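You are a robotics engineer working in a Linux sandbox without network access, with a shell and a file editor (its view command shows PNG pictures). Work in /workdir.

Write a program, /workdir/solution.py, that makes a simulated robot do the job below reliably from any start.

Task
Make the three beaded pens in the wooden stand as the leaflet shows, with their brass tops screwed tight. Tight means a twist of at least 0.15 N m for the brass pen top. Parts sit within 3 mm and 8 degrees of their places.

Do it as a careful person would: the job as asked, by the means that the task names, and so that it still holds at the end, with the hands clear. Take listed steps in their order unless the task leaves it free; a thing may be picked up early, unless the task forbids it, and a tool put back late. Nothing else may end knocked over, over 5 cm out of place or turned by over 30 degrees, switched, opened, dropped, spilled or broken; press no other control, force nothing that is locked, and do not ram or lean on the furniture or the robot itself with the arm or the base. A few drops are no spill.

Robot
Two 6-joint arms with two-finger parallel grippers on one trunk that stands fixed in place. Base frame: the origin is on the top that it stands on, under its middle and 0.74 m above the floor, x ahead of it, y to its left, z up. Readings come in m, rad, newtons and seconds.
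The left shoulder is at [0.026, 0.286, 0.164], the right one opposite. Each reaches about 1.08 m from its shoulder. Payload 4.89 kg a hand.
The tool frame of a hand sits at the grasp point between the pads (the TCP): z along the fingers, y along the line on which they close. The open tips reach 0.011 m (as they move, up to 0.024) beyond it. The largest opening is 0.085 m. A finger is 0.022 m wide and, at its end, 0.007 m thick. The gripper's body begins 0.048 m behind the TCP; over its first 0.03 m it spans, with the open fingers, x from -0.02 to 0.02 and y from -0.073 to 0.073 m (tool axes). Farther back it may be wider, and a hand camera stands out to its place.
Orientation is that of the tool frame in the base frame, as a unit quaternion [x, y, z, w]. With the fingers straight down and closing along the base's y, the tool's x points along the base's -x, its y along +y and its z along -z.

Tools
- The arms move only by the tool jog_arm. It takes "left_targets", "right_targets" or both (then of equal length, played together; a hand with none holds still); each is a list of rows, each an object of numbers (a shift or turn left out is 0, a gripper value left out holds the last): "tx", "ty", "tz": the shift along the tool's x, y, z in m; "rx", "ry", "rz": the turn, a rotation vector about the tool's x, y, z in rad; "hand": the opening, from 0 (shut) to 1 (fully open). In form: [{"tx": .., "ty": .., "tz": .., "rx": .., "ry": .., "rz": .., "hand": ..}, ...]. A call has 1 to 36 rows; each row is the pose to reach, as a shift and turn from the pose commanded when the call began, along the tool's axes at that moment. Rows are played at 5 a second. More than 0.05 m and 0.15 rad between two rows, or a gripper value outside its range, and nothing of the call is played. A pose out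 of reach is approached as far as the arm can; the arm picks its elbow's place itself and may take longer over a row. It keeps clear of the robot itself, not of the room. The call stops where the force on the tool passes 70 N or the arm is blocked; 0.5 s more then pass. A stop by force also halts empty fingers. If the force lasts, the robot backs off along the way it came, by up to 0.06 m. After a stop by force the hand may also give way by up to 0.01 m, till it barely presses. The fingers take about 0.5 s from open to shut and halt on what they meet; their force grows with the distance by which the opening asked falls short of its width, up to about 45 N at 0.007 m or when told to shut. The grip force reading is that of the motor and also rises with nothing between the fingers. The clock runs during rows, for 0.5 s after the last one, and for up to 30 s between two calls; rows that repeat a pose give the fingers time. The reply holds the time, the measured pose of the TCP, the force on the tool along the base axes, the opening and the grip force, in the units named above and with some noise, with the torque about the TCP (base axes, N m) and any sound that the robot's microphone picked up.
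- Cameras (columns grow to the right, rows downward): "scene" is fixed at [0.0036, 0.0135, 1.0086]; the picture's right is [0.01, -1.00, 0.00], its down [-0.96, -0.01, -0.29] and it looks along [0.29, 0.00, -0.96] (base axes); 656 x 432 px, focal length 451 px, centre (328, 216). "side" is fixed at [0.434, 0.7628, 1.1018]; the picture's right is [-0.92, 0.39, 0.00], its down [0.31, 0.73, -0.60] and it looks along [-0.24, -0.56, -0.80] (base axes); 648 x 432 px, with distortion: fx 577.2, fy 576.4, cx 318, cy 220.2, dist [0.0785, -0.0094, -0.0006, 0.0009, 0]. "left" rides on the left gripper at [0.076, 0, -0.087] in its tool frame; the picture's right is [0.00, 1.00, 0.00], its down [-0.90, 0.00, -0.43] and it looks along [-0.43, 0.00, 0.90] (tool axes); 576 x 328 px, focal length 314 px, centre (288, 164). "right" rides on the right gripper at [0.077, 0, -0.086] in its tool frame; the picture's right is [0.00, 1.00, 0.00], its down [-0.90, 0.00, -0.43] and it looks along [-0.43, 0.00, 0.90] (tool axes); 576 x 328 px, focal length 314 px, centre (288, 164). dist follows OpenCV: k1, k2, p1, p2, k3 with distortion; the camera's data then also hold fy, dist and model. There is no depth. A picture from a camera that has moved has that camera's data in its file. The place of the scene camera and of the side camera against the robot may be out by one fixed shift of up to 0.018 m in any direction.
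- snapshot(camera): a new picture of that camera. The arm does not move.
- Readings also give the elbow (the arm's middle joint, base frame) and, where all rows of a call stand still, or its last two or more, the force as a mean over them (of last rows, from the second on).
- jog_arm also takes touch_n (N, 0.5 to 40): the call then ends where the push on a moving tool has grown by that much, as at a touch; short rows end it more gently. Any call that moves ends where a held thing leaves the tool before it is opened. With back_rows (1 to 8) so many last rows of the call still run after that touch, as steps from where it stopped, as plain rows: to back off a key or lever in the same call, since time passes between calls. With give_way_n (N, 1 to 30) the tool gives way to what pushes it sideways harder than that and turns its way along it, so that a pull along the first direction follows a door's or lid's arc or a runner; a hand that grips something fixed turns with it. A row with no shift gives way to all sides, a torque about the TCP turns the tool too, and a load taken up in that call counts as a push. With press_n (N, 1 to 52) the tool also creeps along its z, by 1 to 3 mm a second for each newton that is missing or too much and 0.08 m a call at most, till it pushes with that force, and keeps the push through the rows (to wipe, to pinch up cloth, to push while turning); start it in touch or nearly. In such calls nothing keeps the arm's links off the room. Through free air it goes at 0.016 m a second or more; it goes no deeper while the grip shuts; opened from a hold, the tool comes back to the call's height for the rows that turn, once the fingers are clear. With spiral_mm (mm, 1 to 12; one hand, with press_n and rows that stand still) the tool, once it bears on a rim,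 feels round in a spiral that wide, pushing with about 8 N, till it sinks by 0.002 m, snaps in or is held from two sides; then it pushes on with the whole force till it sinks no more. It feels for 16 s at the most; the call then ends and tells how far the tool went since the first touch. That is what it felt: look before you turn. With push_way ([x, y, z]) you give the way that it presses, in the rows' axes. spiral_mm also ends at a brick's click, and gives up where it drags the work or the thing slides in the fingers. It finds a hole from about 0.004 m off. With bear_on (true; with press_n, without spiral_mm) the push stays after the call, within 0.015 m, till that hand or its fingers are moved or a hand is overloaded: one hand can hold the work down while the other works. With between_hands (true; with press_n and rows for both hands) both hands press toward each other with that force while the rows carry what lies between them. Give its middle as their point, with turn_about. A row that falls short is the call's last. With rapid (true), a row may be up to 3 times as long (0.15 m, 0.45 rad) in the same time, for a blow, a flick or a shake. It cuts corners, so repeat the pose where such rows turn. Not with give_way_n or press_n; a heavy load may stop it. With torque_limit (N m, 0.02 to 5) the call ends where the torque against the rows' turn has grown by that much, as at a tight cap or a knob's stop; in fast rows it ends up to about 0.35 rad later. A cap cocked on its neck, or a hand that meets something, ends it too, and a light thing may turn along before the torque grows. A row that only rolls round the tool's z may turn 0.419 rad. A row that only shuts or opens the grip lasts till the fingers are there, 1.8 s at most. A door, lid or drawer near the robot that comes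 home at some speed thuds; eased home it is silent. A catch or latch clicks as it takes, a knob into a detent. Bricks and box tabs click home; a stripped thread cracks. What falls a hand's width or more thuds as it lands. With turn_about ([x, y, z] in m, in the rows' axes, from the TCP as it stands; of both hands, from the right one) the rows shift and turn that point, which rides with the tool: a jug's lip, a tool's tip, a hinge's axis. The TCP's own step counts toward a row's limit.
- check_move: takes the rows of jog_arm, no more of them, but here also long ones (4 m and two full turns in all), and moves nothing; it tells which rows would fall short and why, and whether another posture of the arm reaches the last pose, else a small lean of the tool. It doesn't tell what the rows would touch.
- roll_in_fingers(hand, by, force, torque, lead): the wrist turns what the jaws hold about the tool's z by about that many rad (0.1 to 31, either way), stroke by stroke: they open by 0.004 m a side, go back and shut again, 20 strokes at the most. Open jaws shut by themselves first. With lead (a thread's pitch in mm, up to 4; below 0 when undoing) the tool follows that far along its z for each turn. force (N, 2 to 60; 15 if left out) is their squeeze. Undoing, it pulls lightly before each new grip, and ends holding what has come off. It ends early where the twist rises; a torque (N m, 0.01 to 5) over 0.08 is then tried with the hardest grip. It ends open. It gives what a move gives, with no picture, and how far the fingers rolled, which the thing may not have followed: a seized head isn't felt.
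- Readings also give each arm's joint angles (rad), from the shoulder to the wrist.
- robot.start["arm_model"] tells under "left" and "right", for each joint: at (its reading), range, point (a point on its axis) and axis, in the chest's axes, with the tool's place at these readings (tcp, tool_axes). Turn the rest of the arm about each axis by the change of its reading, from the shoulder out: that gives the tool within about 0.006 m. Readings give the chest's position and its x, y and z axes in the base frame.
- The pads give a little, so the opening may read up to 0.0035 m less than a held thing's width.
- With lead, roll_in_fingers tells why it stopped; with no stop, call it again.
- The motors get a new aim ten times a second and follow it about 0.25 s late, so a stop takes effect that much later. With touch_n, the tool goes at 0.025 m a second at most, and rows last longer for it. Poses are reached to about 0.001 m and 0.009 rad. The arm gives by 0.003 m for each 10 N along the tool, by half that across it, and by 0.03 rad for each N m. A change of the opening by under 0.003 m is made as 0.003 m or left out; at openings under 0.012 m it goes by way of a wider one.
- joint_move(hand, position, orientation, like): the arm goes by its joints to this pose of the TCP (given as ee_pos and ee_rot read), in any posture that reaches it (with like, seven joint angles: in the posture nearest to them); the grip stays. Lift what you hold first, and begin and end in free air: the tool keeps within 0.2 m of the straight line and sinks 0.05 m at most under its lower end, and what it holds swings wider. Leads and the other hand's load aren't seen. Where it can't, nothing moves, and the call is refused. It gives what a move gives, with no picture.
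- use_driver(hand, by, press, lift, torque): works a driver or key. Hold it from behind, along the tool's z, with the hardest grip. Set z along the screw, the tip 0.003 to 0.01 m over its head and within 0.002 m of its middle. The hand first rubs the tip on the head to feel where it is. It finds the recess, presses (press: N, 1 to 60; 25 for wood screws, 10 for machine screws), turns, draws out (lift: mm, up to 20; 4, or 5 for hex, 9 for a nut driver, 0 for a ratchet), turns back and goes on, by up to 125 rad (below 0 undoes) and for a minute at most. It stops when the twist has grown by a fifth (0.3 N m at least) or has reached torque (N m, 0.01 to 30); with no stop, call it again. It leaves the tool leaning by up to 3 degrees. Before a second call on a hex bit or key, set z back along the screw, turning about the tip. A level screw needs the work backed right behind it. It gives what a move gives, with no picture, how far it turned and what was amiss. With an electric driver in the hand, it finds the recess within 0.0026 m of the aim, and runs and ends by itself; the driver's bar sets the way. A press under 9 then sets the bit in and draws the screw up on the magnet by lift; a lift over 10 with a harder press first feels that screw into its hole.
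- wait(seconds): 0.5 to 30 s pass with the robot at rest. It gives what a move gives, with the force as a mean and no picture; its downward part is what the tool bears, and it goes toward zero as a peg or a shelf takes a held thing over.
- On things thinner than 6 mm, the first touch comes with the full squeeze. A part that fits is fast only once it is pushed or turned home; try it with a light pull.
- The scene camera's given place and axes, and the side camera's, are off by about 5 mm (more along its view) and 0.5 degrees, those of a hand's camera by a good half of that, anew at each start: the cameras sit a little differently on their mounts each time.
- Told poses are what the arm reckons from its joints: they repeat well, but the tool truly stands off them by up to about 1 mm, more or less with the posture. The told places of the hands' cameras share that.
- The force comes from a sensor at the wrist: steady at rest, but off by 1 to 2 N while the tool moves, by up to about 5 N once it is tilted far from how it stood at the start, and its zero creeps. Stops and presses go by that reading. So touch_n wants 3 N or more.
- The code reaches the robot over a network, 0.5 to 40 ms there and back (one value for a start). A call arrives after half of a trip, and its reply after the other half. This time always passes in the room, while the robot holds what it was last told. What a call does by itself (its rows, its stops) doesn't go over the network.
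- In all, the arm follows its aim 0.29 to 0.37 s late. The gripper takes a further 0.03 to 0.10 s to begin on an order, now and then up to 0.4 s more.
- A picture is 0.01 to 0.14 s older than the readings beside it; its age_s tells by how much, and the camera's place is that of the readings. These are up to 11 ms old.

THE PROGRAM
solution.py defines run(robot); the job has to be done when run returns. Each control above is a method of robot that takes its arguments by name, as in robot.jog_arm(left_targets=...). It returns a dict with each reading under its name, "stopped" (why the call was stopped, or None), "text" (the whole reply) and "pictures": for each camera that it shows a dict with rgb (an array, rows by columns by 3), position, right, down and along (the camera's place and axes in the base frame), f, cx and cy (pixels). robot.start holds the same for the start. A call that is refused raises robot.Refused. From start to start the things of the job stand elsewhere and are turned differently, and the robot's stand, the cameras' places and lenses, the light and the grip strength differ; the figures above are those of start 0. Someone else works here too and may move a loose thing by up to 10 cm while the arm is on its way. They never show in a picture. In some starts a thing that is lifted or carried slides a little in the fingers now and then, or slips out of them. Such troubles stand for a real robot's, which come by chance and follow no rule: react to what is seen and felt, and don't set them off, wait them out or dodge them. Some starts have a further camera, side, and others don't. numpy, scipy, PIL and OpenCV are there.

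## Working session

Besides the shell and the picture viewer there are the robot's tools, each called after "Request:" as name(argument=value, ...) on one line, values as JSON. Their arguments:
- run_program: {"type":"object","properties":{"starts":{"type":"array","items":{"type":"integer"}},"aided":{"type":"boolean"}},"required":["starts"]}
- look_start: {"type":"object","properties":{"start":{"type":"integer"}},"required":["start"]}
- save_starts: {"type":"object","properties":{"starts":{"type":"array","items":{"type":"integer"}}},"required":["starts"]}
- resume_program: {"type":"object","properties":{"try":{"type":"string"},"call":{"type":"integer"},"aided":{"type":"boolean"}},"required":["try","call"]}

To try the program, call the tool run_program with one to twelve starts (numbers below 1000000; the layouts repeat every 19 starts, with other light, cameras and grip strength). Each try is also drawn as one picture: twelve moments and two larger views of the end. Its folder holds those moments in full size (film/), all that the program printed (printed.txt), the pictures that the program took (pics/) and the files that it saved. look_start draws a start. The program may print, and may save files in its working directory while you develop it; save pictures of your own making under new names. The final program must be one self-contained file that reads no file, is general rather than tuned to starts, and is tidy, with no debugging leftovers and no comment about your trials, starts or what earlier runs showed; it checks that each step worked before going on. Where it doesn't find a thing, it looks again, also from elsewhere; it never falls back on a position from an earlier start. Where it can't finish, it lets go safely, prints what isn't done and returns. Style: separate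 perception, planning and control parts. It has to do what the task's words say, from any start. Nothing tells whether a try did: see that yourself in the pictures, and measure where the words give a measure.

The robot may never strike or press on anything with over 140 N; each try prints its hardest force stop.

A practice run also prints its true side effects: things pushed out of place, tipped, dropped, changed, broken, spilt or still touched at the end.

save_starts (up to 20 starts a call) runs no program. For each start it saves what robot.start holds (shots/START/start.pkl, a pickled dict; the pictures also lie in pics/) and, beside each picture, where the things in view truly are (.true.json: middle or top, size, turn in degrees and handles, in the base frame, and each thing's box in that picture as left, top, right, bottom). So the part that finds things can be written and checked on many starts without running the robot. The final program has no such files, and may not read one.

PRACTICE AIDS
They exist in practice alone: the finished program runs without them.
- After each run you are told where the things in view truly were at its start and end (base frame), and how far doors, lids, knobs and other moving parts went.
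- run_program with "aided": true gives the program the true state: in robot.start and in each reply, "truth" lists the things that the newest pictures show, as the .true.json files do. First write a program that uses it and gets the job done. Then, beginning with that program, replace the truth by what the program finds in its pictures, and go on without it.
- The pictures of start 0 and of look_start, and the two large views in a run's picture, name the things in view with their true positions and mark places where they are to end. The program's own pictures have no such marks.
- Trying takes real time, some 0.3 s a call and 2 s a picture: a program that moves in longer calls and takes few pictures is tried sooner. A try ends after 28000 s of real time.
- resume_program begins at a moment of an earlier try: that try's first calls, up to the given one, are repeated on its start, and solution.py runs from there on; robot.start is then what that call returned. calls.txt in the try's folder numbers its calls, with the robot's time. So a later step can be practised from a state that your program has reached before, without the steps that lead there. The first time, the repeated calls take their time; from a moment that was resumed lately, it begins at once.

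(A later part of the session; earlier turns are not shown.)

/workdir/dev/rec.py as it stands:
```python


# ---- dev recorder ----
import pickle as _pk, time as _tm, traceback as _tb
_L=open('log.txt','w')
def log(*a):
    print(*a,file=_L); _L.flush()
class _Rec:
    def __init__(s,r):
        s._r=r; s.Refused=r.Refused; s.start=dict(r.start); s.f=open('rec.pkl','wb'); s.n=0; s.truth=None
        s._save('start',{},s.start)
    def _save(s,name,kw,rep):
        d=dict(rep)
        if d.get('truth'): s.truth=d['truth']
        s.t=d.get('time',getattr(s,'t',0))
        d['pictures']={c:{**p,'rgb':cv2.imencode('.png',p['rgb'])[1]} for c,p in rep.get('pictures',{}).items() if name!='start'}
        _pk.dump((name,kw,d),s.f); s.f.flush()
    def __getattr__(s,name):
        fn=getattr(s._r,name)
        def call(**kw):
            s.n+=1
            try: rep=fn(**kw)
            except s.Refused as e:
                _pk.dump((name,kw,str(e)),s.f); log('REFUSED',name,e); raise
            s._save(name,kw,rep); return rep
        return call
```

```bash
cd /workdir; cat src/a_head.py src/b_kit.py src/e_survey.py
```

```text
"""Make three beaded pens in the wooden stand and screw their brass tops tight.

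The file has four parts: the kit and some geometry, perception (pictures to
poses), planning (poses to clear arm paths) and control (paths to robot calls,
and the steps of the job with their checks). Lengths are in m, angles in rad,
and poses are in the base frame unless a name says otherwise.
"""
import collections
import copy
import functools
import itertools
from dataclasses import dataclass, field
from typing import NamedTuple

import cv2
import numpy as np
from scipy import ndimage
from scipy.spatial.transform import Rotation

# =============================================================================
# Geometry
# =============================================================================

UP = np.array([0.0, 0.0, 1.0])
FINGERS_DOWN = np.diag([-1.0, 1.0, -1.0])
HANDS = ("left", "right")


class Trouble(Exception):
    """A step did not work out; the message says which."""


class Pose(NamedTuple):
    p: np.ndarray
    R: np.ndarray

    def moved(self, shift):
        return Pose(self.p + shift, self.R)

    def at_height(self, z):
        return Pose(np.array([self.p[0], self.p[1], z]), self.R)

    def to_base(self, local):
        return self.p + np.asarray(local) @ self.R.T

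    def to_local(self, point):
        return (np.asarray(point) - self.p) @ self.R

    def carry(self, local):
        """The pose in the base frame of what has the pose local in this frame."""
        return Pose(self.to_base(local.p), self.R @ local.R)

    def inverse(self):
        return Pose(-self.p @ self.R, self.R.T)


ORIGIN = Pose(np.zeros(3), np.eye(3))


def turn(vector):
    return Rotation.from_rotvec(vector).as_matrix()


def turn_z(angle):
    return turn([0.0, 0.0, angle])


def attitude(yaw, pitch=0.0):
    """Tool axes with the fingers down, leaning by pitch toward the heading yaw."""
    return turn_z(yaw) @ turn([0.0, -pitch, 0.0]) @ FINGERS_DOWN


def leaning(axis, start=UP):
    """The least turn that takes start to axis."""
    normal = np.cross(start, axis)
    return turn(normal / max(length(normal), 1e-12) * angle_between(start, axis))


def bearing(v):
    return float(np.arctan2(v[1], v[0]))


def heading(angle):
    return np.array([np.cos(angle), np.sin(angle), 0.0])


def unit(v):
    return v / np.linalg.norm(v, axis=-1, keepdims=True)


def length(v):
    return float(np.linalg.norm(v))


def wrap(angle):
    return (angle + np.pi) % (2 * np.pi) - np.pi


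def angle_between(a, b):
    return float(np.arccos(np.clip(unit(a) @ unit(b), -1, 1)))


def turn_between(Ra, Rb):
    return Rotation.from_matrix(Ra.T @ Rb).as_rotvec()


def other(hand):
    return HANDS[hand == "left"]


# =============================================================================
# The kit
# =============================================================================

def circle(radius, z, sides=24):
    angles = np.arange(sides) * 2 * np.pi / sides
    return np.column_stack([radius * np.cos(angles), radius * np.sin(angles), np.full(sides, z)])


def corners(half):
    return np.array(list(itertools.product((-1, 1), repeat=3))) * half


@dataclass(frozen=True)
class Shape:
    """A convex body of revolution about its z axis, around its middle."""
    profile: tuple
    width: float
    sides: int = 24
    open_ends: tuple = (1, -1)

    @property
    def points(self):
        return np.vstack([circle(r, z, self.sides) for r, z in self.profile])

    @property
    def radius(self):
        return max(r for r, _ in self.profile)

    @property
    def half(self):
        return max(z for _, z in self.profile)

    def reach(self, R, way):
        """How far the body, turned by R, stands out from its middle along way."""
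        return float((self.points @ R.T @ way).max())


def in_mm(*profile):
    return tuple((r / 1000, z / 1000) for r, z in profile)


def mirrored(*profile):
    return in_mm(*profile, *((r, -z) for r, z in profile))


ROUND = Shape(mirrored((8.7, 0.3), (7.95, 3.1), (6.2, 5.8), (4.0, 8.0)), width=0.018)
DISC = Shape(mirrored((12.0, 2.3), (8.0, 4.2), (4.0, 5.0)), width=0.024)
FACETED = Shape(mirrored((11.2, 4.45), (8.0, 7.0)), width=0.020, sides=6)
TOP = Shape(in_mm((6.15, -8.25), (7.65, -6.7), (7.85, 3.5), (6.1, 6.8), (2.95, 8.25)), width=0.016, open_ends=(-1,))
BARREL = Shape(in_mm((5.0, -44.0), (5.0, 44.0)), width=0.010, open_ends=())
MOUTH_RADIUS = 0.0027


class Kind(NamedTuple):
    name: str
    colour: str
    shape: Shape


def bead(colour, form):
    shape = {"round": ROUND, "disc": DISC, "faceted": FACETED}[form]
    return Kind(f"{colour} {form} bead", colour, shape)


def pen(colour):
    return Kind(f"{colour} pen", colour, BARREL)


BRASS_TOP = Kind("brass top", "brass", TOP)

# The stand, the boards that the kit comes on and the leaflet; their origins lie on the table.
STAND_HALF = np.array([0.100, 0.035, 0.020])
SOCKETS = np.array([[-0.065, 0, 0.041], [0, 0, 0.041], [0.065, 0, 0.041]])
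RING_RADIUS = 0.011
PLATE = np.array([0, -0.0295, 0.041])
BOARD_HALF = np.array([0.080, 0.090, 0.004])
BEAD_PEGS = np.array(list(itertools.product((-0.055, 0, 0.055), (-0.06, 0, 0.06), [0])))
TOP_PEGS = np.array(list(itertools.product([-0.045], (-0.06, 0, 0.06), [0])))
PEN_HOLDERS = np.array(list(itertools.product([0.040], (-0.06, 0, 0.06), [0])))
COLLAR_HEIGHT, PIN_HEIGHT, HOLDER_HEIGHT = 0.013, 0.021, 0.033
LEAFLET_SHEET = Pose(np.array([0.0743, 0.0, 0.1356]), turn([0.0, np.pi / 6, 0.0]))
LEAFLET_HALF = np.array([0.001, 0.210, 0.1485])
WALL_BEHIND_LEAFLET = 0.20

# A pen from the middle of its barrel: its point, the shoulder that the beads rest on, the end of its rod.
PEN_POINT, PEN_SHOULDER, PEN_END = -0.044, 0.044, 0.091
ROD_RADIUS = 0.0012
SEATED_PEN_HEIGHT = 0.052
ROD_END_HEIGHT = SEATED_PEN_HEIGHT + PEN_END

# How far the rod reaches into a top that rests on it and into one that is screwed home, and the thread's pitch.
TOP_RESTS_BY, TOP_SEATS_BY = 0.002, 0.006
THREAD_PITCH = 0.00065
TIGHT_TWIST = 0.15

# The leaflet: the pens from left to right, seen from the stand's brass plate, and their parts from below.
RECIPE = (
    (pen("gold"), bead("red", "round"), bead("white", "disc"), bead("green", "faceted"), BRASS_TOP),
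    (pen("pink"), bead("teal", "faceted"), bead("blue", "round"), bead("orange", "disc"), BRASS_TOP),
    (pen("navy"), bead("yellow", "disc"), bead("purple", "faceted"), bead("pink", "round"), BRASS_TOP))


# =============================================================================
# Perception: finding things on the table
# =============================================================================

CELL = 0.002
GRID = np.stack(np.meshgrid(np.arange(-0.04, 0.70, CELL), np.arange(-0.66, 0.68, CELL), [0.0],
                            indexing="ij"), -1)[:, :, 0]


def from_above(view, image, height):
    """The image laid on the table's grid at a height, and where the view sees that grid."""
    uv = view.project(GRID + np.multiply.outer(height, UP))
    return sample(image, uv), sample(view.free, uv) > 0.99


def merged(views, image_of, height):
    """The mean over the views of an image laid on the grid, and where any of them sees it."""
    total = weight = 0
    for view in views:
        values, seen = from_above(view, image_of(view), height)
        seen &= from_above(view, view.rgb.min(-1), height)[0] < 250
        total, weight = total + values * seen, weight + seen
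    return (total / np.maximum(weight, 1)).astype(np.float32), (weight > 0).astype(np.float32)


def mean_under(kernel, values, seen):
    """The mean of what is seen under a kernel, and the share of the kernel that is seen."""
    kernel = (kernel / kernel.sum()).astype(np.float32)
    total, share = (cv2.filter2D(np.float32(a), -1, kernel, borderType=cv2.BORDER_CONSTANT)
                    for a in (values * seen, seen))
    return total / np.maximum(share, 0.01), share


def best_placing(values, seen, zones, yaws):
    """The pose on the table at which the map is highest in the first of two zones and lowest in the other.

    zones(x, y) marks the two in the thing's own axes. Returns the pose and the contrast.
    """
    values, seen = values[::2, ::2], seen[::2, ::2]
    spots = np.stack(np.meshgrid(*[np.arange(-64, 65) * 2 * CELL] * 2, [0.0], indexing="ij"), -1)[:, :, 0]
    best = (ORIGIN, -np.inf)
    for yaw in yaws:
        local = spots @ turn_z(yaw)
        (inner, a), (outer, b) = (mean_under(zone, values, seen) for zone in zones(local[..., 0], local[..., 1]))
        contrast = (inner - outer) * np.sqrt(np.clip(2 * np.minimum(a, b), 0, 1))
        if contrast.max() > best[1]:
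            best = (Pose(GRID[::2, ::2].reshape(-1, 3)[contrast.argmax()], turn_z(yaw)), contrast.max())
    return best


def rectangle_zones(half):
    def zones(x, y):
        beyond = np.maximum(np.abs(x) - half[0], np.abs(y) - half[1])
        return (beyond < 0) & (beyond > -0.04), (beyond > 0) & (beyond < 0.016)
    return zones


def slab_traces(views, half, colour):
    """What to look for of a box of one colour that lies on the table."""
    insides = [view.likeness(colour) for view in views]
    body = corners(half) + half[2] * UP
    return lambda pose: [Trace(view, *silhouette(view, pose, body, 6.0), inside)
                         for view, inside in zip(views, insides)]


def either_way(pose):
    return pose, Pose(pose.p, pose.R @ turn_z(np.pi))


def nearer_way(pose, before):
    return min(either_way(pose), key=lambda way: length(turn_between(way.R, before.R)))


def leaflet_body(pose):
    return pose.carry(LEAFLET_SHEET).to_base(corners(LEAFLET_HALF))


def find_leaflet(views):
    """The pose of the middle of the leaflet's lower edge, with x pointing behind it; or None."""
    def zones(x, y):
        sheet = (x > 0) & (x < 0.024) & (np.abs(y) < LEAFLET_HALF[1])
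        return sheet, (x > -0.016) & (x < 0.024) & (np.abs(y) < LEAFLET_HALF[1] + 0.04) & ~sheet

    def not_table(view):
        return 1 - view.likeness("table")

    pose, contrast = best_placing(*merged(views, not_table, 0.007), zones, np.radians(np.arange(-30, 31, 2)))
    if contrast < 0.25:
        return None
    body, insides = leaflet_body(ORIGIN), [not_table(view) for view in views]

    def traces(pose):
        return [Trace(view, *silhouette(view, pose, body, 6.0), inside) for view, inside in zip(views, insides)]

    return fit_outlines(traces, pose, freedom([0.01, 0.02, 0], [0, 0, 0.03]), (16, 8, 4, 3)).pose


def fit_board(views, guess):
    return fit_outlines(slab_traces(views, BOARD_HALF, "board"), guess,
                        freedom([0.005, 0.005, 0], [0, 0, 0.08]), (12, 8, 4, 3, 2))


def find_boards(views):
    values, seen = merged(views, lambda view: view.likeness("board"), 2 * BOARD_HALF[2])
    boards = []
    for _ in range(2):
        pose, contrast = best_placing(values, seen, rectangle_zones(BOARD_HALF), np.radians(np.arange(-90, 90, 5)))
        if contrast > 0.4:
            boards.append(fit_board(views, pose).pose)
            values[(np.abs(pose.to_local(GRID)) < BOARD_HALF + 0.004).all(-1)] = 0
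    return boards


def fit_stand(views, guess):
    """The stand's pose from its rings and its outline."""
    box = slab_traces(views, STAND_HALF - [0.0005, 0.0005, 0], "walnut")
    not_wood = [1 - view.likeness("walnut") for view in views]

    def traces(pose):
        return box(pose) + [Trace(view, *silhouette(view, pose, circle(RING_RADIUS, 0) + socket, 2.0), inside)
                            for view, inside in zip(views, not_wood) for socket in SOCKETS]

    return fit_outlines(traces, guess, freedom([0.005, 0.005, 0], [0, 0, 0.04]), (10, 5, 3, 2))


def find_stand(views, before):
    """The stand's pose, with its brass plate toward -y; or None. before is its last known pose, if any."""
    values, seen = merged(views, lambda view: view.likeness("walnut"), 2 * STAND_HALF[2])
    pose, contrast = best_placing(values, seen, rectangle_zones(STAND_HALF), np.radians(np.arange(0, 180, 4)))
    fit = fit_stand(views, pose)
    strip = PLATE + np.outer(np.linspace(-0.026, 0.026, 14), [1, 0, 0])

    def plate_seen(pose):
        spots = pose.to_base(strip)
        wood = np.concatenate([sample(view.likeness("walnut"), view.project(spots))[view.shows(spots)]
                               for view in views])
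        return 1 - wood.mean() if len(wood) else 0.5

    if contrast < 0.3 or fit.support < 0.35:
        return None
    if before is not None:
        return nearer_way(fit.pose, before)
    ways = sorted(either_way(fit.pose), key=plate_seen)
    return ways[1] if plate_seen(ways[1]) - plate_seen(ways[0]) > 0.25 else None


def disc_kernel(inner, outer):
    steps = np.arange(-int(outer / CELL), int(outer / CELL) + 1) * CELL
    radius = np.hypot(*np.meshgrid(steps, steps))
    return (radius >= inner) & (radius <= outer)


def peaks(score, least, count=6):
    """The highest tops of a map over the grid, as (score, place)."""
    cells = np.argwhere((score == ndimage.maximum_filter(score, 11)) & (score > least))
    found = sorted(((float(score[tuple(cell)]), GRID[tuple(cell)]) for cell in cells), key=lambda top: -top[0])
    return found[:count]


def agreed(scores, seen):
    """The views' mean score, with the worst of three or more left out, since a thing may hide the place."""
    scores, seen = np.array(scores), np.array(seen)
    count = seen.sum(0)
    worst = np.where(count > 2, np.where(seen, scores, 1).min(0), 0)
    return ((scores * seen).sum(0) - worst) / (count - (count > 2) + 0.25)


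def spot_parts(views, kind, floor):
    """Likely places of the middle of a loose bead or top, as (score, place); floor is a height map."""
    radius, height = kind.shape.radius, floor * 1.3 + kind.shape.half
    scores, seen = [], []
    for view in views:
        values, visible = from_above(view, view.likeness(kind.colour), height)
        inner, share = mean_under(disc_kernel(0.4 * radius, 0.95 * radius), values, visible)
        outer, _ = mean_under(disc_kernel(1.25 * radius, 1.25 * radius + 0.005), values, visible)
        scores.append(inner - 1.3 * outer)
        seen.append(share > 0.7)
    return [(score, place + UP * height[tuple(np.round((place - GRID[0, 0])[:2] / CELL).astype(int))])
            for score, place in peaks(agreed(scores, seen), 0.12)]


def spot_pens(views, kind):
    """Likely places of the middle of an upright pen's barrel, as (score, place)."""
    scores, seen = [], []
    for view in views:
        likeness = view.likeness(kind.colour)
        levels, visible = zip(*(from_above(view, likeness, z) for z in np.linspace(0.045, 0.085, 5)))
        along = np.float32(np.sort(levels, 0)[:3].mean(0))
        scores.append(cv2.blur(along, (3, 3)) - mean_under(disc_kernel(0.009, 0.012), along, np.ones_like(along))[0])
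        seen.append(np.all(visible, 0))
    return [(score, place + SEATED_PEN_HEIGHT * UP) for score, place in peaks(agreed(scores, seen), 0.12)]
```

```bash
cd /workdir; cat src/g_scene.py src/r_rig.py
```

```text
# =============================================================================
# Perception: what is known of the table
# =============================================================================

@dataclass(eq=False)
class Thing:
    kind: Kind
    pose: Pose

    @property
    def tilt(self):
        return angle_between(self.pose.R[:, 2], UP)

    @property
    def upright(self):
        return self.tilt < 0.42


@dataclass(eq=False)
class Board:
    pose: Pose
    pegs: np.ndarray
    holders: np.ndarray


class Scene:
    """Where things were last seen.

    loose lists the parts that seem to lie about, the likelier first; stacks lists, for each
    socket, the kinds of its pen and of what is on that.
    """

    def __init__(self):
        self.leaflet = self.stand = None
        self.boards, self.loose = [], []
        self.stacks = [[] for _ in RECIPE]

    def socket(self, index):
        return self.stand.to_base(SOCKETS[index])

    def above(self, index, height):
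        """The place at a height over the table, straight above a socket."""
        return self.socket(index) * [1, 1, 0] + height * UP

    def wanted(self):
        """The kinds of the parts that are not in the stand yet, one entry a part."""
        return [kind for parts, stack in zip(RECIPE, self.stacks) for kind in parts[len(stack):]]

    def floor(self, points):
        """The height of the table or board under points."""
        height = np.zeros(np.shape(points)[:-1])
        for board in self.boards:
            over = (np.abs(board.pose.to_local(points)[..., :2]) < BOARD_HALF[:2] + 0.001).all(-1)
            height = np.where(over, 2 * BOARD_HALF[2], height)
        return height

    def mask(self, view):
        """Hide from a view what could be taken for a loose part."""
        view.hide(leaflet_body(self.leaflet))
        if self.stand is None:
            return
        view.hide(self.stand.to_base(corners(STAND_HALF + 0.001) + STAND_HALF[2] * UP))
        for index, stack in enumerate(self.stacks):
            if stack:
                view.hide(self.socket(index) + np.vstack([circle(0.008, 0, 8), circle(0.016, 0.12, 8)]))

    def spot(self, views, kind):
        """Likely places of a loose part of a kind in masked views, as (score, place)."""
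        return spot_pens(views, kind) if kind.shape is BARREL else spot_parts(views, kind, self.floor(GRID))

    def take_in(self, views):
        """Renew everything from views over the whole table."""
        self.leaflet = self.leaflet or find_leaflet(views)
        if self.leaflet is None:
            raise Trouble("the leaflet was not found")
        for view in views:
            view.hide(leaflet_body(self.leaflet))
        self.stand = find_stand(views, self.stand) or self.stand
        if self.stand is None:
            raise Trouble("the stand was not found")
        for view in views:
            self.mask(view)
        self._take_in_boards(views)
        wanted = self.wanted()
        self.loose = []
        for kind in dict.fromkeys(wanted):
            leads = self.spot(views, kind)
            least = 0.6 * min((score for score, _ in leads[:wanted.count(kind)]), default=0)
            self.loose += [Thing(kind, Pose(place, np.eye(3))) for score, place in leads if score > least]

    def _take_in_boards(self, views):
        found = find_boards(views)
        if self.boards:
            for pose in found:
                board = min(self.boards, key=lambda board: length(board.pose.p - pose.p))
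                board.pose = nearer_way(pose, board.pose)
            return
        if len(found) < 2:
            raise Trouble("the boards were not found")
        pens = [lead for kind, *_ in RECIPE for lead in spot_pens(views, kind)]

        def pens_on(pose):
            holders = pose.to_base(PEN_HOLDERS)
            return sum(score for score, place in pens if np.linalg.norm((holders - place)[:, :2], axis=1).min() < 0.008)

        pen_board = max((way for pose in found for way in either_way(pose)), key=pens_on)
        bead_board = max(found, key=lambda pose: length(pose.p - pen_board.p))
        self.boards = [Board(pen_board, TOP_PEGS, PEN_HOLDERS), Board(bead_board, BEAD_PEGS, np.empty((0, 3)))]

    def confirm_stand(self, views):
        """Renew the stand's pose from close views."""
        fit = fit_stand(views, self.stand)
        if fit.support < 0.3:
            raise Trouble("the stand is no longer where it was")
        self.stand = fit.pose

    def forget(self, doubted):
        self.loose = [thing for thing in self.loose if not doubted(thing)]

    def refine_around(self, views, thing):
        """Renew the boards and parts next to a thing from close views of it."""
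        self.forget(lambda near: near is not thing and length((near.pose.p - thing.pose.p)[:2]) < 0.013)
        for board in self.boards:
            if length(board.pose.p - thing.pose.p) < 0.17:
                fit = fit_board(views, board.pose)
                if fit.support > 0.5 and fit.hits > 40:
                    board.pose = fit.pose
        for near in self.loose:
            if near is not thing and near.kind.shape is not BARREL and length(near.pose.p - thing.pose.p) < 0.05:
                fit = study_part(views, near.kind, near.pose.p)
                if fit.support > 0.6 and fit.hits > 25:
                    near.pose = fit.pose

    def settle(self, thing):
        """Set a bead or top on the surface that must bear it, which is surer than its seen height."""
        shape, (p, R) = thing.kind.shape, thing.pose
        if shape is BARREL:
            return
        if thing.tilt < 0.06:
            R = turn_z(bearing(R[:, 0]))
        pegs = np.vstack([board.pose.to_base(board.pegs) for board in self.boards])
        grounds = [float(self.floor(p))]
        if np.linalg.norm((pegs - p)[:, :2], axis=1).min() < 0.008:
            grounds = [COLLAR_HEIGHT]
        if thing.tilt >= 0.06:
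            grounds += [0.0, float(self.floor(p))]
        sink = min((p[2] - shape.reach(R, -UP) - ground for ground in grounds), key=lambda gap: abs(gap - 0.0007))
        thing.pose = Pose(p - sink * UP * (abs(sink) < 0.004), R)


# =============================================================================
# Control: the robot's calls
# =============================================================================

def as_rows(start, poses):
    """Poses as rows of jog_arm: shifts and turns from start, along its axes."""
    rows, last = [], np.zeros(3)
    for pose in poses:
        vector = turn_between(start.R, pose.R)
        if length(vector - last) > np.pi:
            vector = vector * (1 - 2 * np.pi / length(vector))
        last = vector
        values = map(float, [*start.to_local(pose.p), *vector])
        rows.append(dict(zip(("tx", "ty", "tz", "rx", "ry", "rz"), values)))
    return rows


class Rig:
    """The robot, with its latest readings and what each hand holds (posed in the tool frame)."""
    MAX_ROWS = 36
    LEAST_TURN = 0.012  # The wrist does not follow smaller turns, and asking for them only shifts the tool.

    def __init__(self, robot):
        self.robot, self.reading = robot, robot.start
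        self.arms = {hand: Arm(hand, robot.start) for hand in HANDS}
        self.held = dict.fromkeys(HANDS)

    def pose(self, hand):
        return Pose(np.array(self.reading[hand + "_ee_pos"], float),
                    Rotation.from_quat(self.reading[hand + "_ee_rot"]).as_matrix())

    def poses(self):
        return {hand: self.pose(hand) for hand in HANDS}

    def opening(self, hand):
        return self.reading[hand + "_opening"]

    def roll(self, hand):
        return self.reading[hand + "_joint angles"][-1]

    def torque(self, hand):
        return np.array(self.reading[hand + "_torque"])

    def state(self, hand):
        return HandState(self.pose(hand), self.opening(hand), load_balls(self.held[hand]))

    def feels(self, hand, kind):
        """Whether the fingers have halted as they would on a part of this kind."""
        return kind.shape.width - 0.004 < self.opening(hand) < 2 * kind.shape.radius + 0.003

    def jog(self, hand, rows, **options):
        """Play rows; returns why the call stopped early, or None."""
        try:
            self.reading = self.robot.jog_arm(**{hand + "_targets": rows}, **options)
        except self.robot.Refused as refusal:
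            raise Trouble(f"the {hand} arm refused a move: {refusal}") from refusal
        for holder, held in self.held.items():
            if held and self.opening(holder) < 0.004:
                self.held[holder] = None
                raise Trouble(f"the {held.kind.name} slipped out of the {holder} hand")
        return self.reading["stopped"]

    def play(self, hand, poses, opening=None, **options):
        """Move through poses, one a row; returns why the move stopped early, or None."""
        calls = -(-len(poses) // self.MAX_ROWS)
        for part in np.array_split(np.arange(len(poses)), calls):
            start, goals = self.pose(hand), [poses[i] for i in part]
            if all(length(turn_between(start.R, goal.R)) < self.LEAST_TURN for goal in goals):
                goals = [Pose(goal.p, start.R) for goal in goals]
            rows = as_rows(start, goals)
            if opening is not None:
                rows[0]["hand"] = min(opening / MAX_OPENING, 1.0)
            stopped = self.jog(hand, rows, **options)
            if stopped:
                return stopped
        return None

    def follow(self, hand, legs, step=0.04, twist=0.13, **options):
        poses = [pose for leg in legs for pose in timed(leg, step, twist)]
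        return self.play(hand, poses + poses[-1:], **options)

    def slide(self, hand, goal, step=0.02, **options):
        """Go straight to goal through free air."""
        if stopped := self.follow(hand, [line(self.pose(hand), goal)], step, **options):
            raise Trouble(f"the {hand} hand was stopped: {stopped}")

    def feel_along(self, hand, start, way, stretches, force=5.0, opening=None):
        """Move from about start along a way, through stretches (to how far, step a row), till a touch.

        Returns how far from start the hand has got.
        """
        marks = [0.0]
        for end, step in stretches:
            if end > marks[-1]:
                marks += list(np.linspace(marks[-1], end, int((end - marks[-1]) / step) + 2)[1:])
        self.play(hand, [start.moved(mark * way) for mark in marks + marks[-1:]], opening, touch_n=force)
        return float((self.pose(hand).p - start.p) @ way)

    def grip(self, hand, opening):
        self.jog(hand, [{"hand": min(opening / MAX_OPENING, 1.0)}])

    def let_go(self, hand, opening):
        self.held[hand] = None
        self.grip(hand, opening)

    def agrees(self, hand, poses):
        """Whether the robot itself finds that the arm can pass through these poses."""
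        picks = np.unique(np.linspace(0, len(poses) - 1, self.MAX_ROWS).astype(int))
        rows = as_rows(self.pose(hand), [poses[i] for i in picks])
        try:
            return "fall short" not in self.robot.check_move(**{hand + "_targets": rows})["text"]
        except self.robot.Refused:
            return False

    def shoot(self, hand):
        """A picture from a hand's camera, with where the hand and the rest of the robot were."""
        own, _ = self.arms[hand].link_balls(self.arms[hand].joints([self.pose(hand)]))
        balls = np.concatenate([own, self.arms[other(hand)].balls(self.state(other(hand)))], 1)[0]
        return Shot(self.robot.snapshot(camera=hand)["pictures"][hand], self.pose(hand), self.opening(hand), balls)
```

```bash
cd /workdir; cat src/q_plan.py
```

```text
# =============================================================================
# Planning: grasps, looks and placings
# =============================================================================

YAWS = np.arange(24) * np.pi / 12
PEN_GRIP = 0.049
LOOK_OPENING = 0.040


def best_first(rated):
    """The options of (cost, option) pairs, the cheapest first."""
    return [option for _, option in sorted(rated, key=lambda pair: pair[0])]


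def obstacles_of(scene, skip=(), ground=True):
    """What is in the way. skip lists things, and numbers of stacks, that the hand is to touch."""
    if scene.leaflet is None:
        return Obstacles(boxes=[(ORIGIN.moved([0.7, 0, 0]), np.array([0.42, 1.0, 0.275]))])
    found = Obstacles(boxes=[
        (scene.leaflet.carry(LEAFLET_SHEET).moved([0.012, 0, 0]), LEAFLET_HALF + [0.016, 0.008, 0.006]),
        (scene.leaflet.moved([WALL_BEHIND_LEAFLET + 0.5, 0, 0]), np.array([0.5, 2.0, 2.0]))])
    if ground:
        found.boxes.append((ORIGIN.moved(-0.5 * UP), np.array([2.0, 2.0, 0.5])))
    if scene.stand is not None:
        found.boxes.append((scene.stand, STAND_HALF + [0.001, 0.001, 0.022]))
    for board in scene.boards:
        if ground or not any(isinstance(thing, Thing) and scene.floor(thing.pose.p) > 0 for thing in skip):
            found.boxes.append((board.pose, BOARD_HALF + [0.0005, 0.0005, 0.004]))
        for peg in board.pose.to_base(board.pegs):
            found.rods += [(peg, peg + (COLLAR_HEIGHT - 0.003) * UP, 0.0045), (peg, peg + PIN_HEIGHT * UP, 0.0015)]
        for holder in board.pose.to_base(board.holders):
            found.rods.append((holder, holder + (HOLDER_HEIGHT - 0.005) * UP, 0.0115))
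    for thing in scene.loose:
        if thing not in skip:
            ends = (PEN_POINT, PEN_END) if thing.kind.shape is BARREL else (0, 0)
            found.rods.append((*thing.pose.to_base(np.outer(ends, UP)), thing.kind.shape.radius + 0.0015))
    for index, stack in enumerate(scene.stacks):
        if stack and index not in skip:
            foot = scene.above(index, SEATED_PEN_HEIGHT)
            found.rods += [(foot, foot + (PEN_END + 0.007 * (BRASS_TOP in stack)) * UP, 0.009)]
            if len(stack) > 1:
                found.rods += [(foot + (PEN_SHOULDER + 0.01) * UP, foot + stack_height(stack[1:4]) * UP, 0.015)]
    return found


def load_balls(held):
    """Balls that cover a held thing, whose pose is given in the tool frame."""
    if held is None:
        return np.empty((0, 4))
    if held.kind.shape is BARREL:
        return ball_row(*held.pose.to_base(np.outer((PEN_POINT + 0.004, PEN_END), UP)), 0.006, 16)
    return np.array([[*held.pose.p, held.kind.shape.radius + 0.002]])


def parks(side):
    """Places for an idle hand, from the usual one to those farther out of the way."""
    return [Pose(np.array([x, y * side, z]), attitude(yaw * side))
            for x, y, z, yaw in ((0.34, 0.42, 0.36, 0.0), (0.20, 0.56, 0.40, 1.0),
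                                 (0.46, 0.34, 0.42, 0.0), (0.42, 0.17, 0.58, 0.0), (0.40, 0.03, 0.60, -0.5))]


def survey_poses(side, round_):
    """Poses from which a hand's camera covers its half of the table; each round looks from elsewhere."""
    stations = (
        ((0.31, 0.38, 0.32, 1.57), (0.31, 0.20, 0.32, 1.57), (0.31, 0.02, 0.32, 1.57)),
        ((0.34, 0.45, 0.33, 0.0), (0.34, 0.27, 0.33, 0.0), (0.34, 0.08, 0.33, 0.0),
         (0.26, 0.10, 0.33, -2.6), (0.30, 0.42, 0.33, -1.57)),
        ((0.44, 0.50, 0.36, 1.0), (0.40, 0.34, 0.33, -2.2), (0.36, 0.16, 0.33, -1.0),
         (0.22, 0.14, 0.30, 0.8), (0.33, 0.48, 0.30, 2.4)))
    return [Pose(np.array([x, y * side, z]), attitude(yaw * side))
            for x, y, z, yaw in stations[round_ % len(stations)]]


class Grasp(NamedTuple):
    """A tool pose that takes a thing, the opening to come with, and the way back from it to start from."""
    pose: Pose
    opening: float
    back: np.ndarray
    cost: float


def tool_at(centre, R, offset, beyond, width):
    """The tool pose with a part's centre between the pads: off their middle, and before their tips."""
    return Pose(centre - R @ [offset, 0, tip_reach(width) - beyond], R)


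def upright_grasps(thing):
    shape, axis = thing.kind.shape, thing.pose.R[:, 2]
    lean = leaning(axis)
    if shape is BARREL:
        for yaw in YAWS:
            yield Grasp(Pose(thing.pose.to_base(PEN_GRIP * UP), lean @ attitude(yaw)), 0.026, 0.085 * axis, 0.0)
        return
    for spin, pitch in itertools.product(YAWS, (0, 0.3, -0.3, 0.52, -0.52)):
        R = lean @ attitude(bearing(thing.pose.R[:, 0]) + spin, pitch)
        wide_way = shape is FACETED and np.cos(6 * spin) > -0.9
        for offset, beyond in itertools.product((0, 0.003, -0.003, 0.0055, -0.0055), (0.0065, 0.005, 0.0032)):
            pose = tool_at(thing.pose.p, R, offset, beyond, shape.width)
            cost = 6 * abs(pitch) + 200 * abs(offset) + 200 * (0.0065 - beyond) + 1.5 * wide_way
            yield Grasp(pose, 2 * shape.radius + 0.008, 0.04 * axis, cost)
            yield Grasp(pose, 2 * shape.radius + 0.0045, 0.04 * axis, cost + 0.5)


def set_down_pitch(held):
    """The pitch at which a held part is best set down to stand, and what that costs.

    A part that is upside down cannot be righted at once; it is laid on its side.
    """
    shape, options = held.kind.shape, []
    pad = np.array([[x, 0, tip_reach(shape.width)] for x in (-PAD_HALF_WIDTH, PAD_HALF_WIDTH)])
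    for pitch in np.radians(np.arange(-45, 46, 5)):
        R = attitude(0, pitch)
        tilt = angle_between(R @ held.pose.R[:, 2], UP)
        if len(shape.open_ends) == 2:
            tilt = min(tilt, np.pi - tilt)
        lowest = (R @ held.pose.p)[2] - shape.reach(R @ held.pose.R, -UP)
        drop = max(lowest - (pad @ R.T)[:, 2].min() + 0.0005, 0)
        stands, lies = (tilt / 0.2) ** 2, 25 + (max(tilt - 1.75, 0) / 0.15) ** 2
        options.append((min(stands, lies) + (drop / 0.003) ** 2, pitch))
    cost, pitch = min(options)
    return pitch, cost


def righting_grasps(thing):
    """Grasps of a part that does not stand, from which a swing of the wrist sets it up."""
    shape, axis = thing.kind.shape, thing.pose.R[:, 2]
    yaws = bearing(axis) + np.array([0, np.pi]) if np.sin(thing.tilt) > 0.25 else YAWS[::2]
    for yaw, pitch, offset, beyond in itertools.product(
            yaws, np.radians(np.arange(-45, 46, 9)), (0, 0.003, -0.003, 0.006, -0.006), (0.005, 0.0035)):
        pose = tool_at(thing.pose.p, attitude(yaw, pitch), offset, beyond, shape.width)
        _, cost = set_down_pitch(Thing(thing.kind, pose.inverse().carry(thing.pose)))
        yield Grasp(pose, shape.width + 0.008, 0.04 * UP, 0.3 * cost + 60 * abs(offset) + 200 * (0.005 - beyond))


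def clear_grasps(scene, thing):
    """For each attitude of the hand, the best grasp of a thing that leaves room for the fingers."""
    grasps = list(upright_grasps(thing) if thing.upright else righting_grasps(thing))
    everything, beside = (obstacles_of(scene, [thing], ground).around(thing.pose.p, 0.2) for ground in (True, False))
    kept = []
    for opening in {grasp.opening for grasp in grasps}:
        group = [grasp for grasp in grasps if grasp.opening == opening]
        shut = hand_balls(thing.kind.shape.width)
        balls = carried(np.vstack([hand_balls(opening), shut[shut[:, 2] > 0.01]]), [grasp.pose for grasp in group])
        for grasp, hard, soft in zip(group, everything.gaps(balls).min(1), beside.gaps(balls).min(1)):
            if hard > 0.0004:
                crowding = 2 * np.exp(-soft / 0.002) + 0.5 * np.exp(-soft / 0.012)
                kept.append(grasp._replace(cost=grasp.cost + crowding))
    worst_first = sorted(kept, key=lambda grasp: -grasp.cost)
    return list({grasp.pose.R.tobytes(): grasp for grasp in worst_first}.values())


class Reach(NamedTuple):
    """A grasp, the hand that makes it, and where the other hand waits."""
    hand: str
    park: Pose
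    grasp: Grasp

    def resembles(self, reach):
        return (self.hand == reach.hand and length(self.park.p - reach.park.p) < 0.01
                and length(turn_between(self.grasp.pose.R, reach.grasp.pose.R)) < 0.29)


def tightness(gap):
    """The cost of a small gap within the robot, where the arm may refuse to go."""
    return 2 * np.exp((0.018 - np.maximum(gap, 0)) / 0.008)


def rooms(arms, hand, state, obstacles):
    """For each park of the other hand, that park and the room that it leaves."""
    return [(park, Room(arms, hand, state, HandState(park, LOOK_OPENING), obstacles))
            for park in parks(arms[other(hand)].side)]


def reaches(arms, scene, thing, present):
    """Ways to take a thing, the best first; present holds the hands' poses."""
    grasps, obstacles, rated = clear_grasps(scene, thing), obstacles_of(scene, [thing]), []
    poses = [pose for grasp in grasps for pose in (grasp.pose, grasp.pose.moved(grasp.back))]
    for hand in HANDS if grasps else ():
        q = arms[hand].joints([present[hand], *poses[::2]])
        effort = 0.04 * np.abs(q[1:, 5] - q[0, 5]) + np.maximum(-arms[hand].side * thing.pose.p[1], 0)
        for rank, (park, room) in enumerate(rooms(arms, hand, HandState(ORIGIN, thing.kind.shape.width), obstacles)):
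            things, robot = (gap.reshape(-1, 2).min(1) for gap in room.gaps(poses))
            costs = effort + 0.2 * rank + tightness(robot)
            rated += [(grasps[k].cost + costs[k], Reach(hand, park, grasps[k]))
                      for k in np.flatnonzero((things > 0) & (robot > Room.ROBOT_MARGIN))]
    return best_first(rated)


def look_poses(room, place, near, taken=()):
    """Tool poses that show a place from close by and from another side than the tool poses taken, the best first."""
    def side_of(pose):
        return unit((pose.to_base(CAMERA_PLACE) - place)[:2])

    poses = [Pose(place + rise * UP + ahead * heading(yaw), attitude(yaw))
             for rise in (0.052, 0.09, 0.14, 0.2) for ahead in (0.0, 0.04, -0.04) for yaw in YAWS]
    things, robot = room.gaps(poses)
    free = (things > Room.TRAVEL_MARGIN) & (robot > Room.ROBOT_MARGIN)
    poses, rated = list(itertools.compress(poses, free)), []
    if not poses:
        return []
    rolls = room.arm.joints([near, *poses])[:, 5]
    for pose, roll, gap, sight in zip(poses, rolls[1:], robot[free], room.sights(poses, place)):
        apart = min((angle_between(side_of(pose), side_of(before)) for before in taken), default=np.pi)
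        away = pose.p - place
        if sight > 0.003:
            rated.append((10 * away[2] + 12 * length(away[:2]) + 0.1 * abs(roll - rolls[0])
                          + 3 * max(1 - apart, 0) + tightness(gap) + 3 * max(1 - sight / 0.015, 0), pose))
    return best_first(rated)


def aligned(held, place, axis, yaw):
    """The tool pose that puts a held thing's middle at a place, with its axis along axis."""
    R = leaning(axis) @ attitude(yaw) @ leaning(-UP, held.pose.R[:, 2])
    return Pose(place - R @ held.pose.p, R)


def placing_yaws(room, held, place, rise, near):
    """The yaws at which a held thing can be brought straight down to a place, the best first."""
    poses = [aligned(held, place + height * UP, UP, yaw) for yaw in YAWS for height in np.linspace(0, rise, 4)]
    things, robot = (gap.reshape(-1, 4).min(1) for gap in room.gaps(poses))
    rolls = room.arm.joints([near, *poses[::4]])[:, 5]
    costs = np.exp(-things / 0.006) + 0.05 * np.abs(rolls[1:] - rolls[0]) + tightness(robot)
    return [YAWS[k] for k in np.argsort(costs) if things[k] > 0.003 and robot[k] > Room.ROBOT_MARGIN]


def set_down_poses(room, held, spot):
    """Tool poses that set a held bead or top on a spot of the table."""
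    pitch, _ = set_down_pitch(held)
    R = attitude(0, pitch)
    pad = np.array([[x, 0, tip_reach(held.kind.shape.width)] for x in (-PAD_HALF_WIDTH, PAD_HALF_WIDTH)])
    height = -(np.vstack([pad, held.pose.to_base(held.kind.shape.points)]) @ R.T)[:, 2].min()
    poses = [Pose(spot - attitude(yaw, pitch) @ held.pose.p, attitude(yaw, pitch)).at_height(height) for yaw in YAWS]
    things, robot = (gap.reshape(2, -1).min(0) for gap in room.gaps(
        [pose.moved(rise * UP) for rise in (0.012, 0.05) for pose in poses]))
    return [poses[k] for k in np.argsort(-np.minimum(robot, 0.05) - things)
            if things[k] > 0.008 and robot[k] > Room.ROBOT_MARGIN]


def free_spots(scene, near):
    """Open places on the table within easy reach, those nearest to a place first."""
    spots = np.array(list(itertools.product(np.arange(0.22, 0.46, 0.02), np.arange(-0.42, 0.43, 0.02), [0.008], [0])))
    spots = spots[obstacles_of(scene, ground=False).gaps(spots) > 0.04, :3] * [1, 1, 0]
    return sorted(spots, key=lambda spot: length(spot - near))


class Teamwork(NamedTuple):
    """One hand's hold on a pen's barrel, and the yaws between which the other can turn its top."""
    holder: str
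    hold: Pose
    yaws: tuple


HOLD_HEIGHT, HOLD_OPENING, HOLD_RUN_UP = 0.064, 0.028, 0.05
SCREW_OPENING = TOP.width + 0.009


def screw_pose(centre, axis, yaw):
    return tool_at(centre, leaning(axis) @ attitude(yaw), 0.0, 0.0065, TOP.width)


def turning_range(room, centre, axis):
    """The widest run of yaws, high to low, through which a hand can turn a top."""
    yaws = np.arange(-2 * np.pi, 2 * np.pi, np.pi / 12)
    poses = [screw_pose(centre, axis, yaw) for yaw in yaws[:24]]
    things, robot = room.gaps(poses + [pose.moved(0.04 * UP) for pose in poses])
    free = np.tile(((things > 0.004) & (robot > Room.ROBOT_MARGIN)).reshape(2, -1).all(0), 2)
    roll = np.tile(room.arm.joints(poses)[:, 5], 2)
    best, first = (0.0, 0.0), 0
    for k in range(len(yaws)):
        if not free[k]:
            first = k + 1
        elif k and abs(roll[k] - roll[k - 1]) > 1:
            first = k
        elif k > first and yaws[k] - yaws[first] > best[0] - best[1]:
            best = (yaws[k], yaws[first])
    return best


def teamworks(arms, scene, index):
    """Ways to hold the pen in a socket and to turn its top, the best first."""
    obstacles = obstacles_of(scene, [index])
    barrel, top = scene.above(index, HOLD_HEIGHT), scene.above(index, ROD_END_HEIGHT + 0.005)
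    rated = []
    for holder, pitch, yaw in itertools.product(HANDS, np.radians([55, 48, 62]), YAWS):
        turner = other(holder)
        hold = tool_at(barrel, attitude(yaw, pitch), 0.0, 0.0105, BARREL.width)
        away = HandState(parks(arms[turner].side)[0], SCREW_OPENING)
        room = Room(arms, holder, HandState(hold, HOLD_OPENING), away, obstacles)
        gap = room.clearance(line(hold, hold.moved(-HOLD_RUN_UP * hold.R[:, 2]), 0.025))
        if gap < 0.002:
            continue
        high, low = turning_range(Room(arms, turner, away, HandState(hold, BARREL.width), obstacles), top, UP)
        if high - low > 1.2:
            cost = 4 / (high - low) + 2 * np.exp(-gap / 0.004) + 2 * abs(pitch - np.radians(55))
            rated.append((cost, Teamwork(holder, hold, (high, low))))
    return best_first(rated)
```

```bash
cd /workdir; cat dev/lib.py; cat dev/build.sh; ls dev; ls runs | tail -20
```

```text
import glob,sys,os
sys.path.insert(0,os.path.dirname(__file__))
exec(compile(''.join(open(f).read() for f in sorted(glob.glob('/workdir/src/*.py'))),'lib','exec'))
from data import data,records,pic
from mont import mont
def mkview(v,lens=None,balls=np.empty((0,4))): return View(Shot(v['pic'],Pose(v['p'],v['R']),v['opening'],balls),lens)
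def draw(view,traces,pose,centre,half=35,z=5,gamma=0.7,label=''):
    c=np.round(view.project(centre)).astype(int); o=c-half
    im=np.pad(view.rgb.astype(np.uint8),((400,400),(400,400),(0,0)))[o[1]+400:o[1]+400+2*half,o[0]+400:o[0]+400+2*half]
    im=cv2.resize((255*(im/255.)**gamma).astype(np.uint8),None,fx=z,fy=z,interpolation=cv2.INTER_CUBIC)
    for t in traces:
        if t.view is not view: continue
        for u in view.project(pose.to_base(t.points)): cv2.circle(im,tuple(((u-o+.5)*z).astype(int)),1,(0,255,0),-1)
    cv2.putText(im,label,(2,12),0,0.42,(255,255,0),1)
    return im
def kind_of(name):
    name=name.strip('+')
    if 'top' in name: return BRASS_TOP
    c,f,_=name.split()
    return pen('navy' if c=='blue' else c) if f=='beadable' else bead(c,f)
import pickle
def lenses(d):
    if 'L' not in d:
        key=repr(d['start']['left_ee_pos'])
        try: C=pickle.load(open('/workdir/tmp/lenses.pkl','rb'))
        except OSError: C={}
        if key not in C:
            C[key]={}
            for h in HANDS:
                vs=[v for v in d['views'] if v['hand']==h and v['kind']=='survey']
                l=calibrate([Shot(v['pic'],Pose(v['p'],v['R']),v['opening']) for v in vs])
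                C[key][h]=(tuple(l.mount),l.cast)
            pickle.dump(C,open('/workdir/tmp/lenses.pkl','wb'))
        d['L']={h:Lens(Pose(*m),c) for h,(m,c) in C[key].items()}
    return d['L']
def views_of(d,kind=None,hand=None):
    out=[]
    for v in d['views']:
        if kind in (None,v['kind']) and hand in (None,v['hand']):
            V=mkview(v,lenses(d)[v['hand']]); V.raw=v; out.append(V)
    return out
def edgepts(t,pose,reach=2):
    uv=t.view.project(pose.to_base(t.points)); o,c,s=find_edges(t,uv,reach)
    return (uv+o[:,None]*t.normals)[c>0.2]
def hulldist(V,pose,pts,E):
    h=cv2.convexHull(V.project(pose.to_base(pts)).astype(np.float32),returnPoints=False)[:,0]
    uv=V.project(pose.to_base(pts))[h]; s=np.roll(uv,-1,0)-uv; ok=np.linalg.norm(s,axis=1)>1e-6
    n=unit(s[ok])[:,::-1]*[1,-1]
    return (E@n.T-(uv[ok]*n).sum(1)).max(1)
def ortho(V,pose,xr,yr,res=0.00025,grid=0.01,gamma=.8):
    xs=np.arange(*xr,res); ys=np.arange(*yr,res)[::-1]
    P=pose.to_base(np.stack([*np.meshgrid(xs,ys),np.zeros((len(ys),len(xs)))],-1))
    im=(255*(cv2.remap(V.rgb.astype(np.uint8),V.project(P).astype(np.float32),None,cv2.INTER_CUBIC)/255.)**gamma).astype(np.uint8)
    if grid:
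        for x in np.arange(np.ceil(xr[0]/grid)*grid,xr[1],grid):
            i=int(round((x-xr[0])/res)); im[::4,min(i,im.shape[1]-1)]=(0,0,255); cv2.putText(im,'%d'%round(x*1000),(i+1,10),0,0.35,(0,0,255))
        for y in np.arange(np.ceil(yr[0]/grid)*grid,yr[1],grid):
            i=len(ys)-1-int(round((y-yr[0])/res)); im[max(i,0),::4]=(0,0,255); cv2.putText(im,'%d'%round(y*1000),(1,i-1),0,0.35,(0,0,255))
    return im
def survey_views(d):
    vs=[]; arms={h:Arm(h,d['start']) for h in HANDS}
    for v in d['views']:
        if v['kind']!='survey': continue
        r=v['reading']
        B=np.vstack([arms[h].link_balls(arms[h].joints([Pose(np.array(r[h+'_ee_pos']),Rotation.from_quat(r[h+'_ee_rot']).as_matrix())]))[0][0] for h in HANDS])
        V=mkview(v,lenses(d)[v['hand']],B); V.raw=v; vs.append(V)
    return vs
def run_views(run):
    """views of a recorded run by call number (lens calibrated like the program does)"""
    r=records('/workdir/runs/'+run); last=r[0][2]; S={}
    for i,(n,kw,rep) in enumerate(r):
        if isinstance(rep,dict) and 'left_ee_pos' in rep: last=rep
        if n=='snapshot':
            c,p=pic(rep); S[i]=(c,Shot(p,Pose(np.array(last[c+'_ee_pos']),Rotation.from_quat(last[c+'_ee_rot']).as_matrix()),last[c+'_opening']),rep.get('truth'))
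    f='/workdir/tmp/lens_%s.pkl'%run
    if not os.path.exists(f):
        L={h:calibrate([s for c,s,_ in S.values() if c==h][:3]) for h in HANDS}
        pickle.dump({h:(tuple(l.mount),l.cast) for h,l in L.items()},open(f,'wb'))
    L={h:Lens(Pose(*m),c) for h,(m,c) in pickle.load(open(f,'rb')).items()}
    class Lazy(dict):
        def __missing__(s,i):
            V=View(S[i][1],L[S[i][0]]); V.truth=S[i][2]; V.name=S[i][0]; s[i]=V; return V
    out=Lazy(); out.numbers=list(S); return out
def sheet(V,nums,cols=3):
    ims=[]
    for i in nums:
        im=V[i].rgb.astype(np.uint8).copy(); cv2.putText(im,'%d %s'%(i,V[i].name),(4,16),0,0.55,(255,0,0),2); ims.append(im)
    while len(ims)%cols: ims.append(ims[0]*0)
    cv2.imwrite('/workdir/tmp/a.png',np.vstack([np.hstack(ims[i:i+cols]) for i in range(0,len(ims),cols)])[...,::-1])
#!/bin/bash
# dev/build.sh [final]
cd /workdir
if [ "$1" = final ]; then cat src/*.py > solution.py; else cat src/*.py dev/rec.py dev/spy.py $1 > solution.py; fi
python3 -c "import solution" && rm -rf __pycache__ log.txt
C
L
S
base.py
build.sh
data.py
e1.py
e10.py
e11.py
e12.py
e2.py
e3.py
e4.py
e5.py
e6.py
e7.py
e8.py
e9.py
lib.py
mock.py
mont.py
rec.py
rp.py
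spy.py
sub.py
z.py
019_start0
020_start0
021_start0
022_start0
023_start13
023_start16
023_start2
023_start4
024_start0
024_start1
024_start14
024_start16
024_start17
024_start18
024_start2
024_start3
024_start4
024_start5
024_start7
024_start9
```

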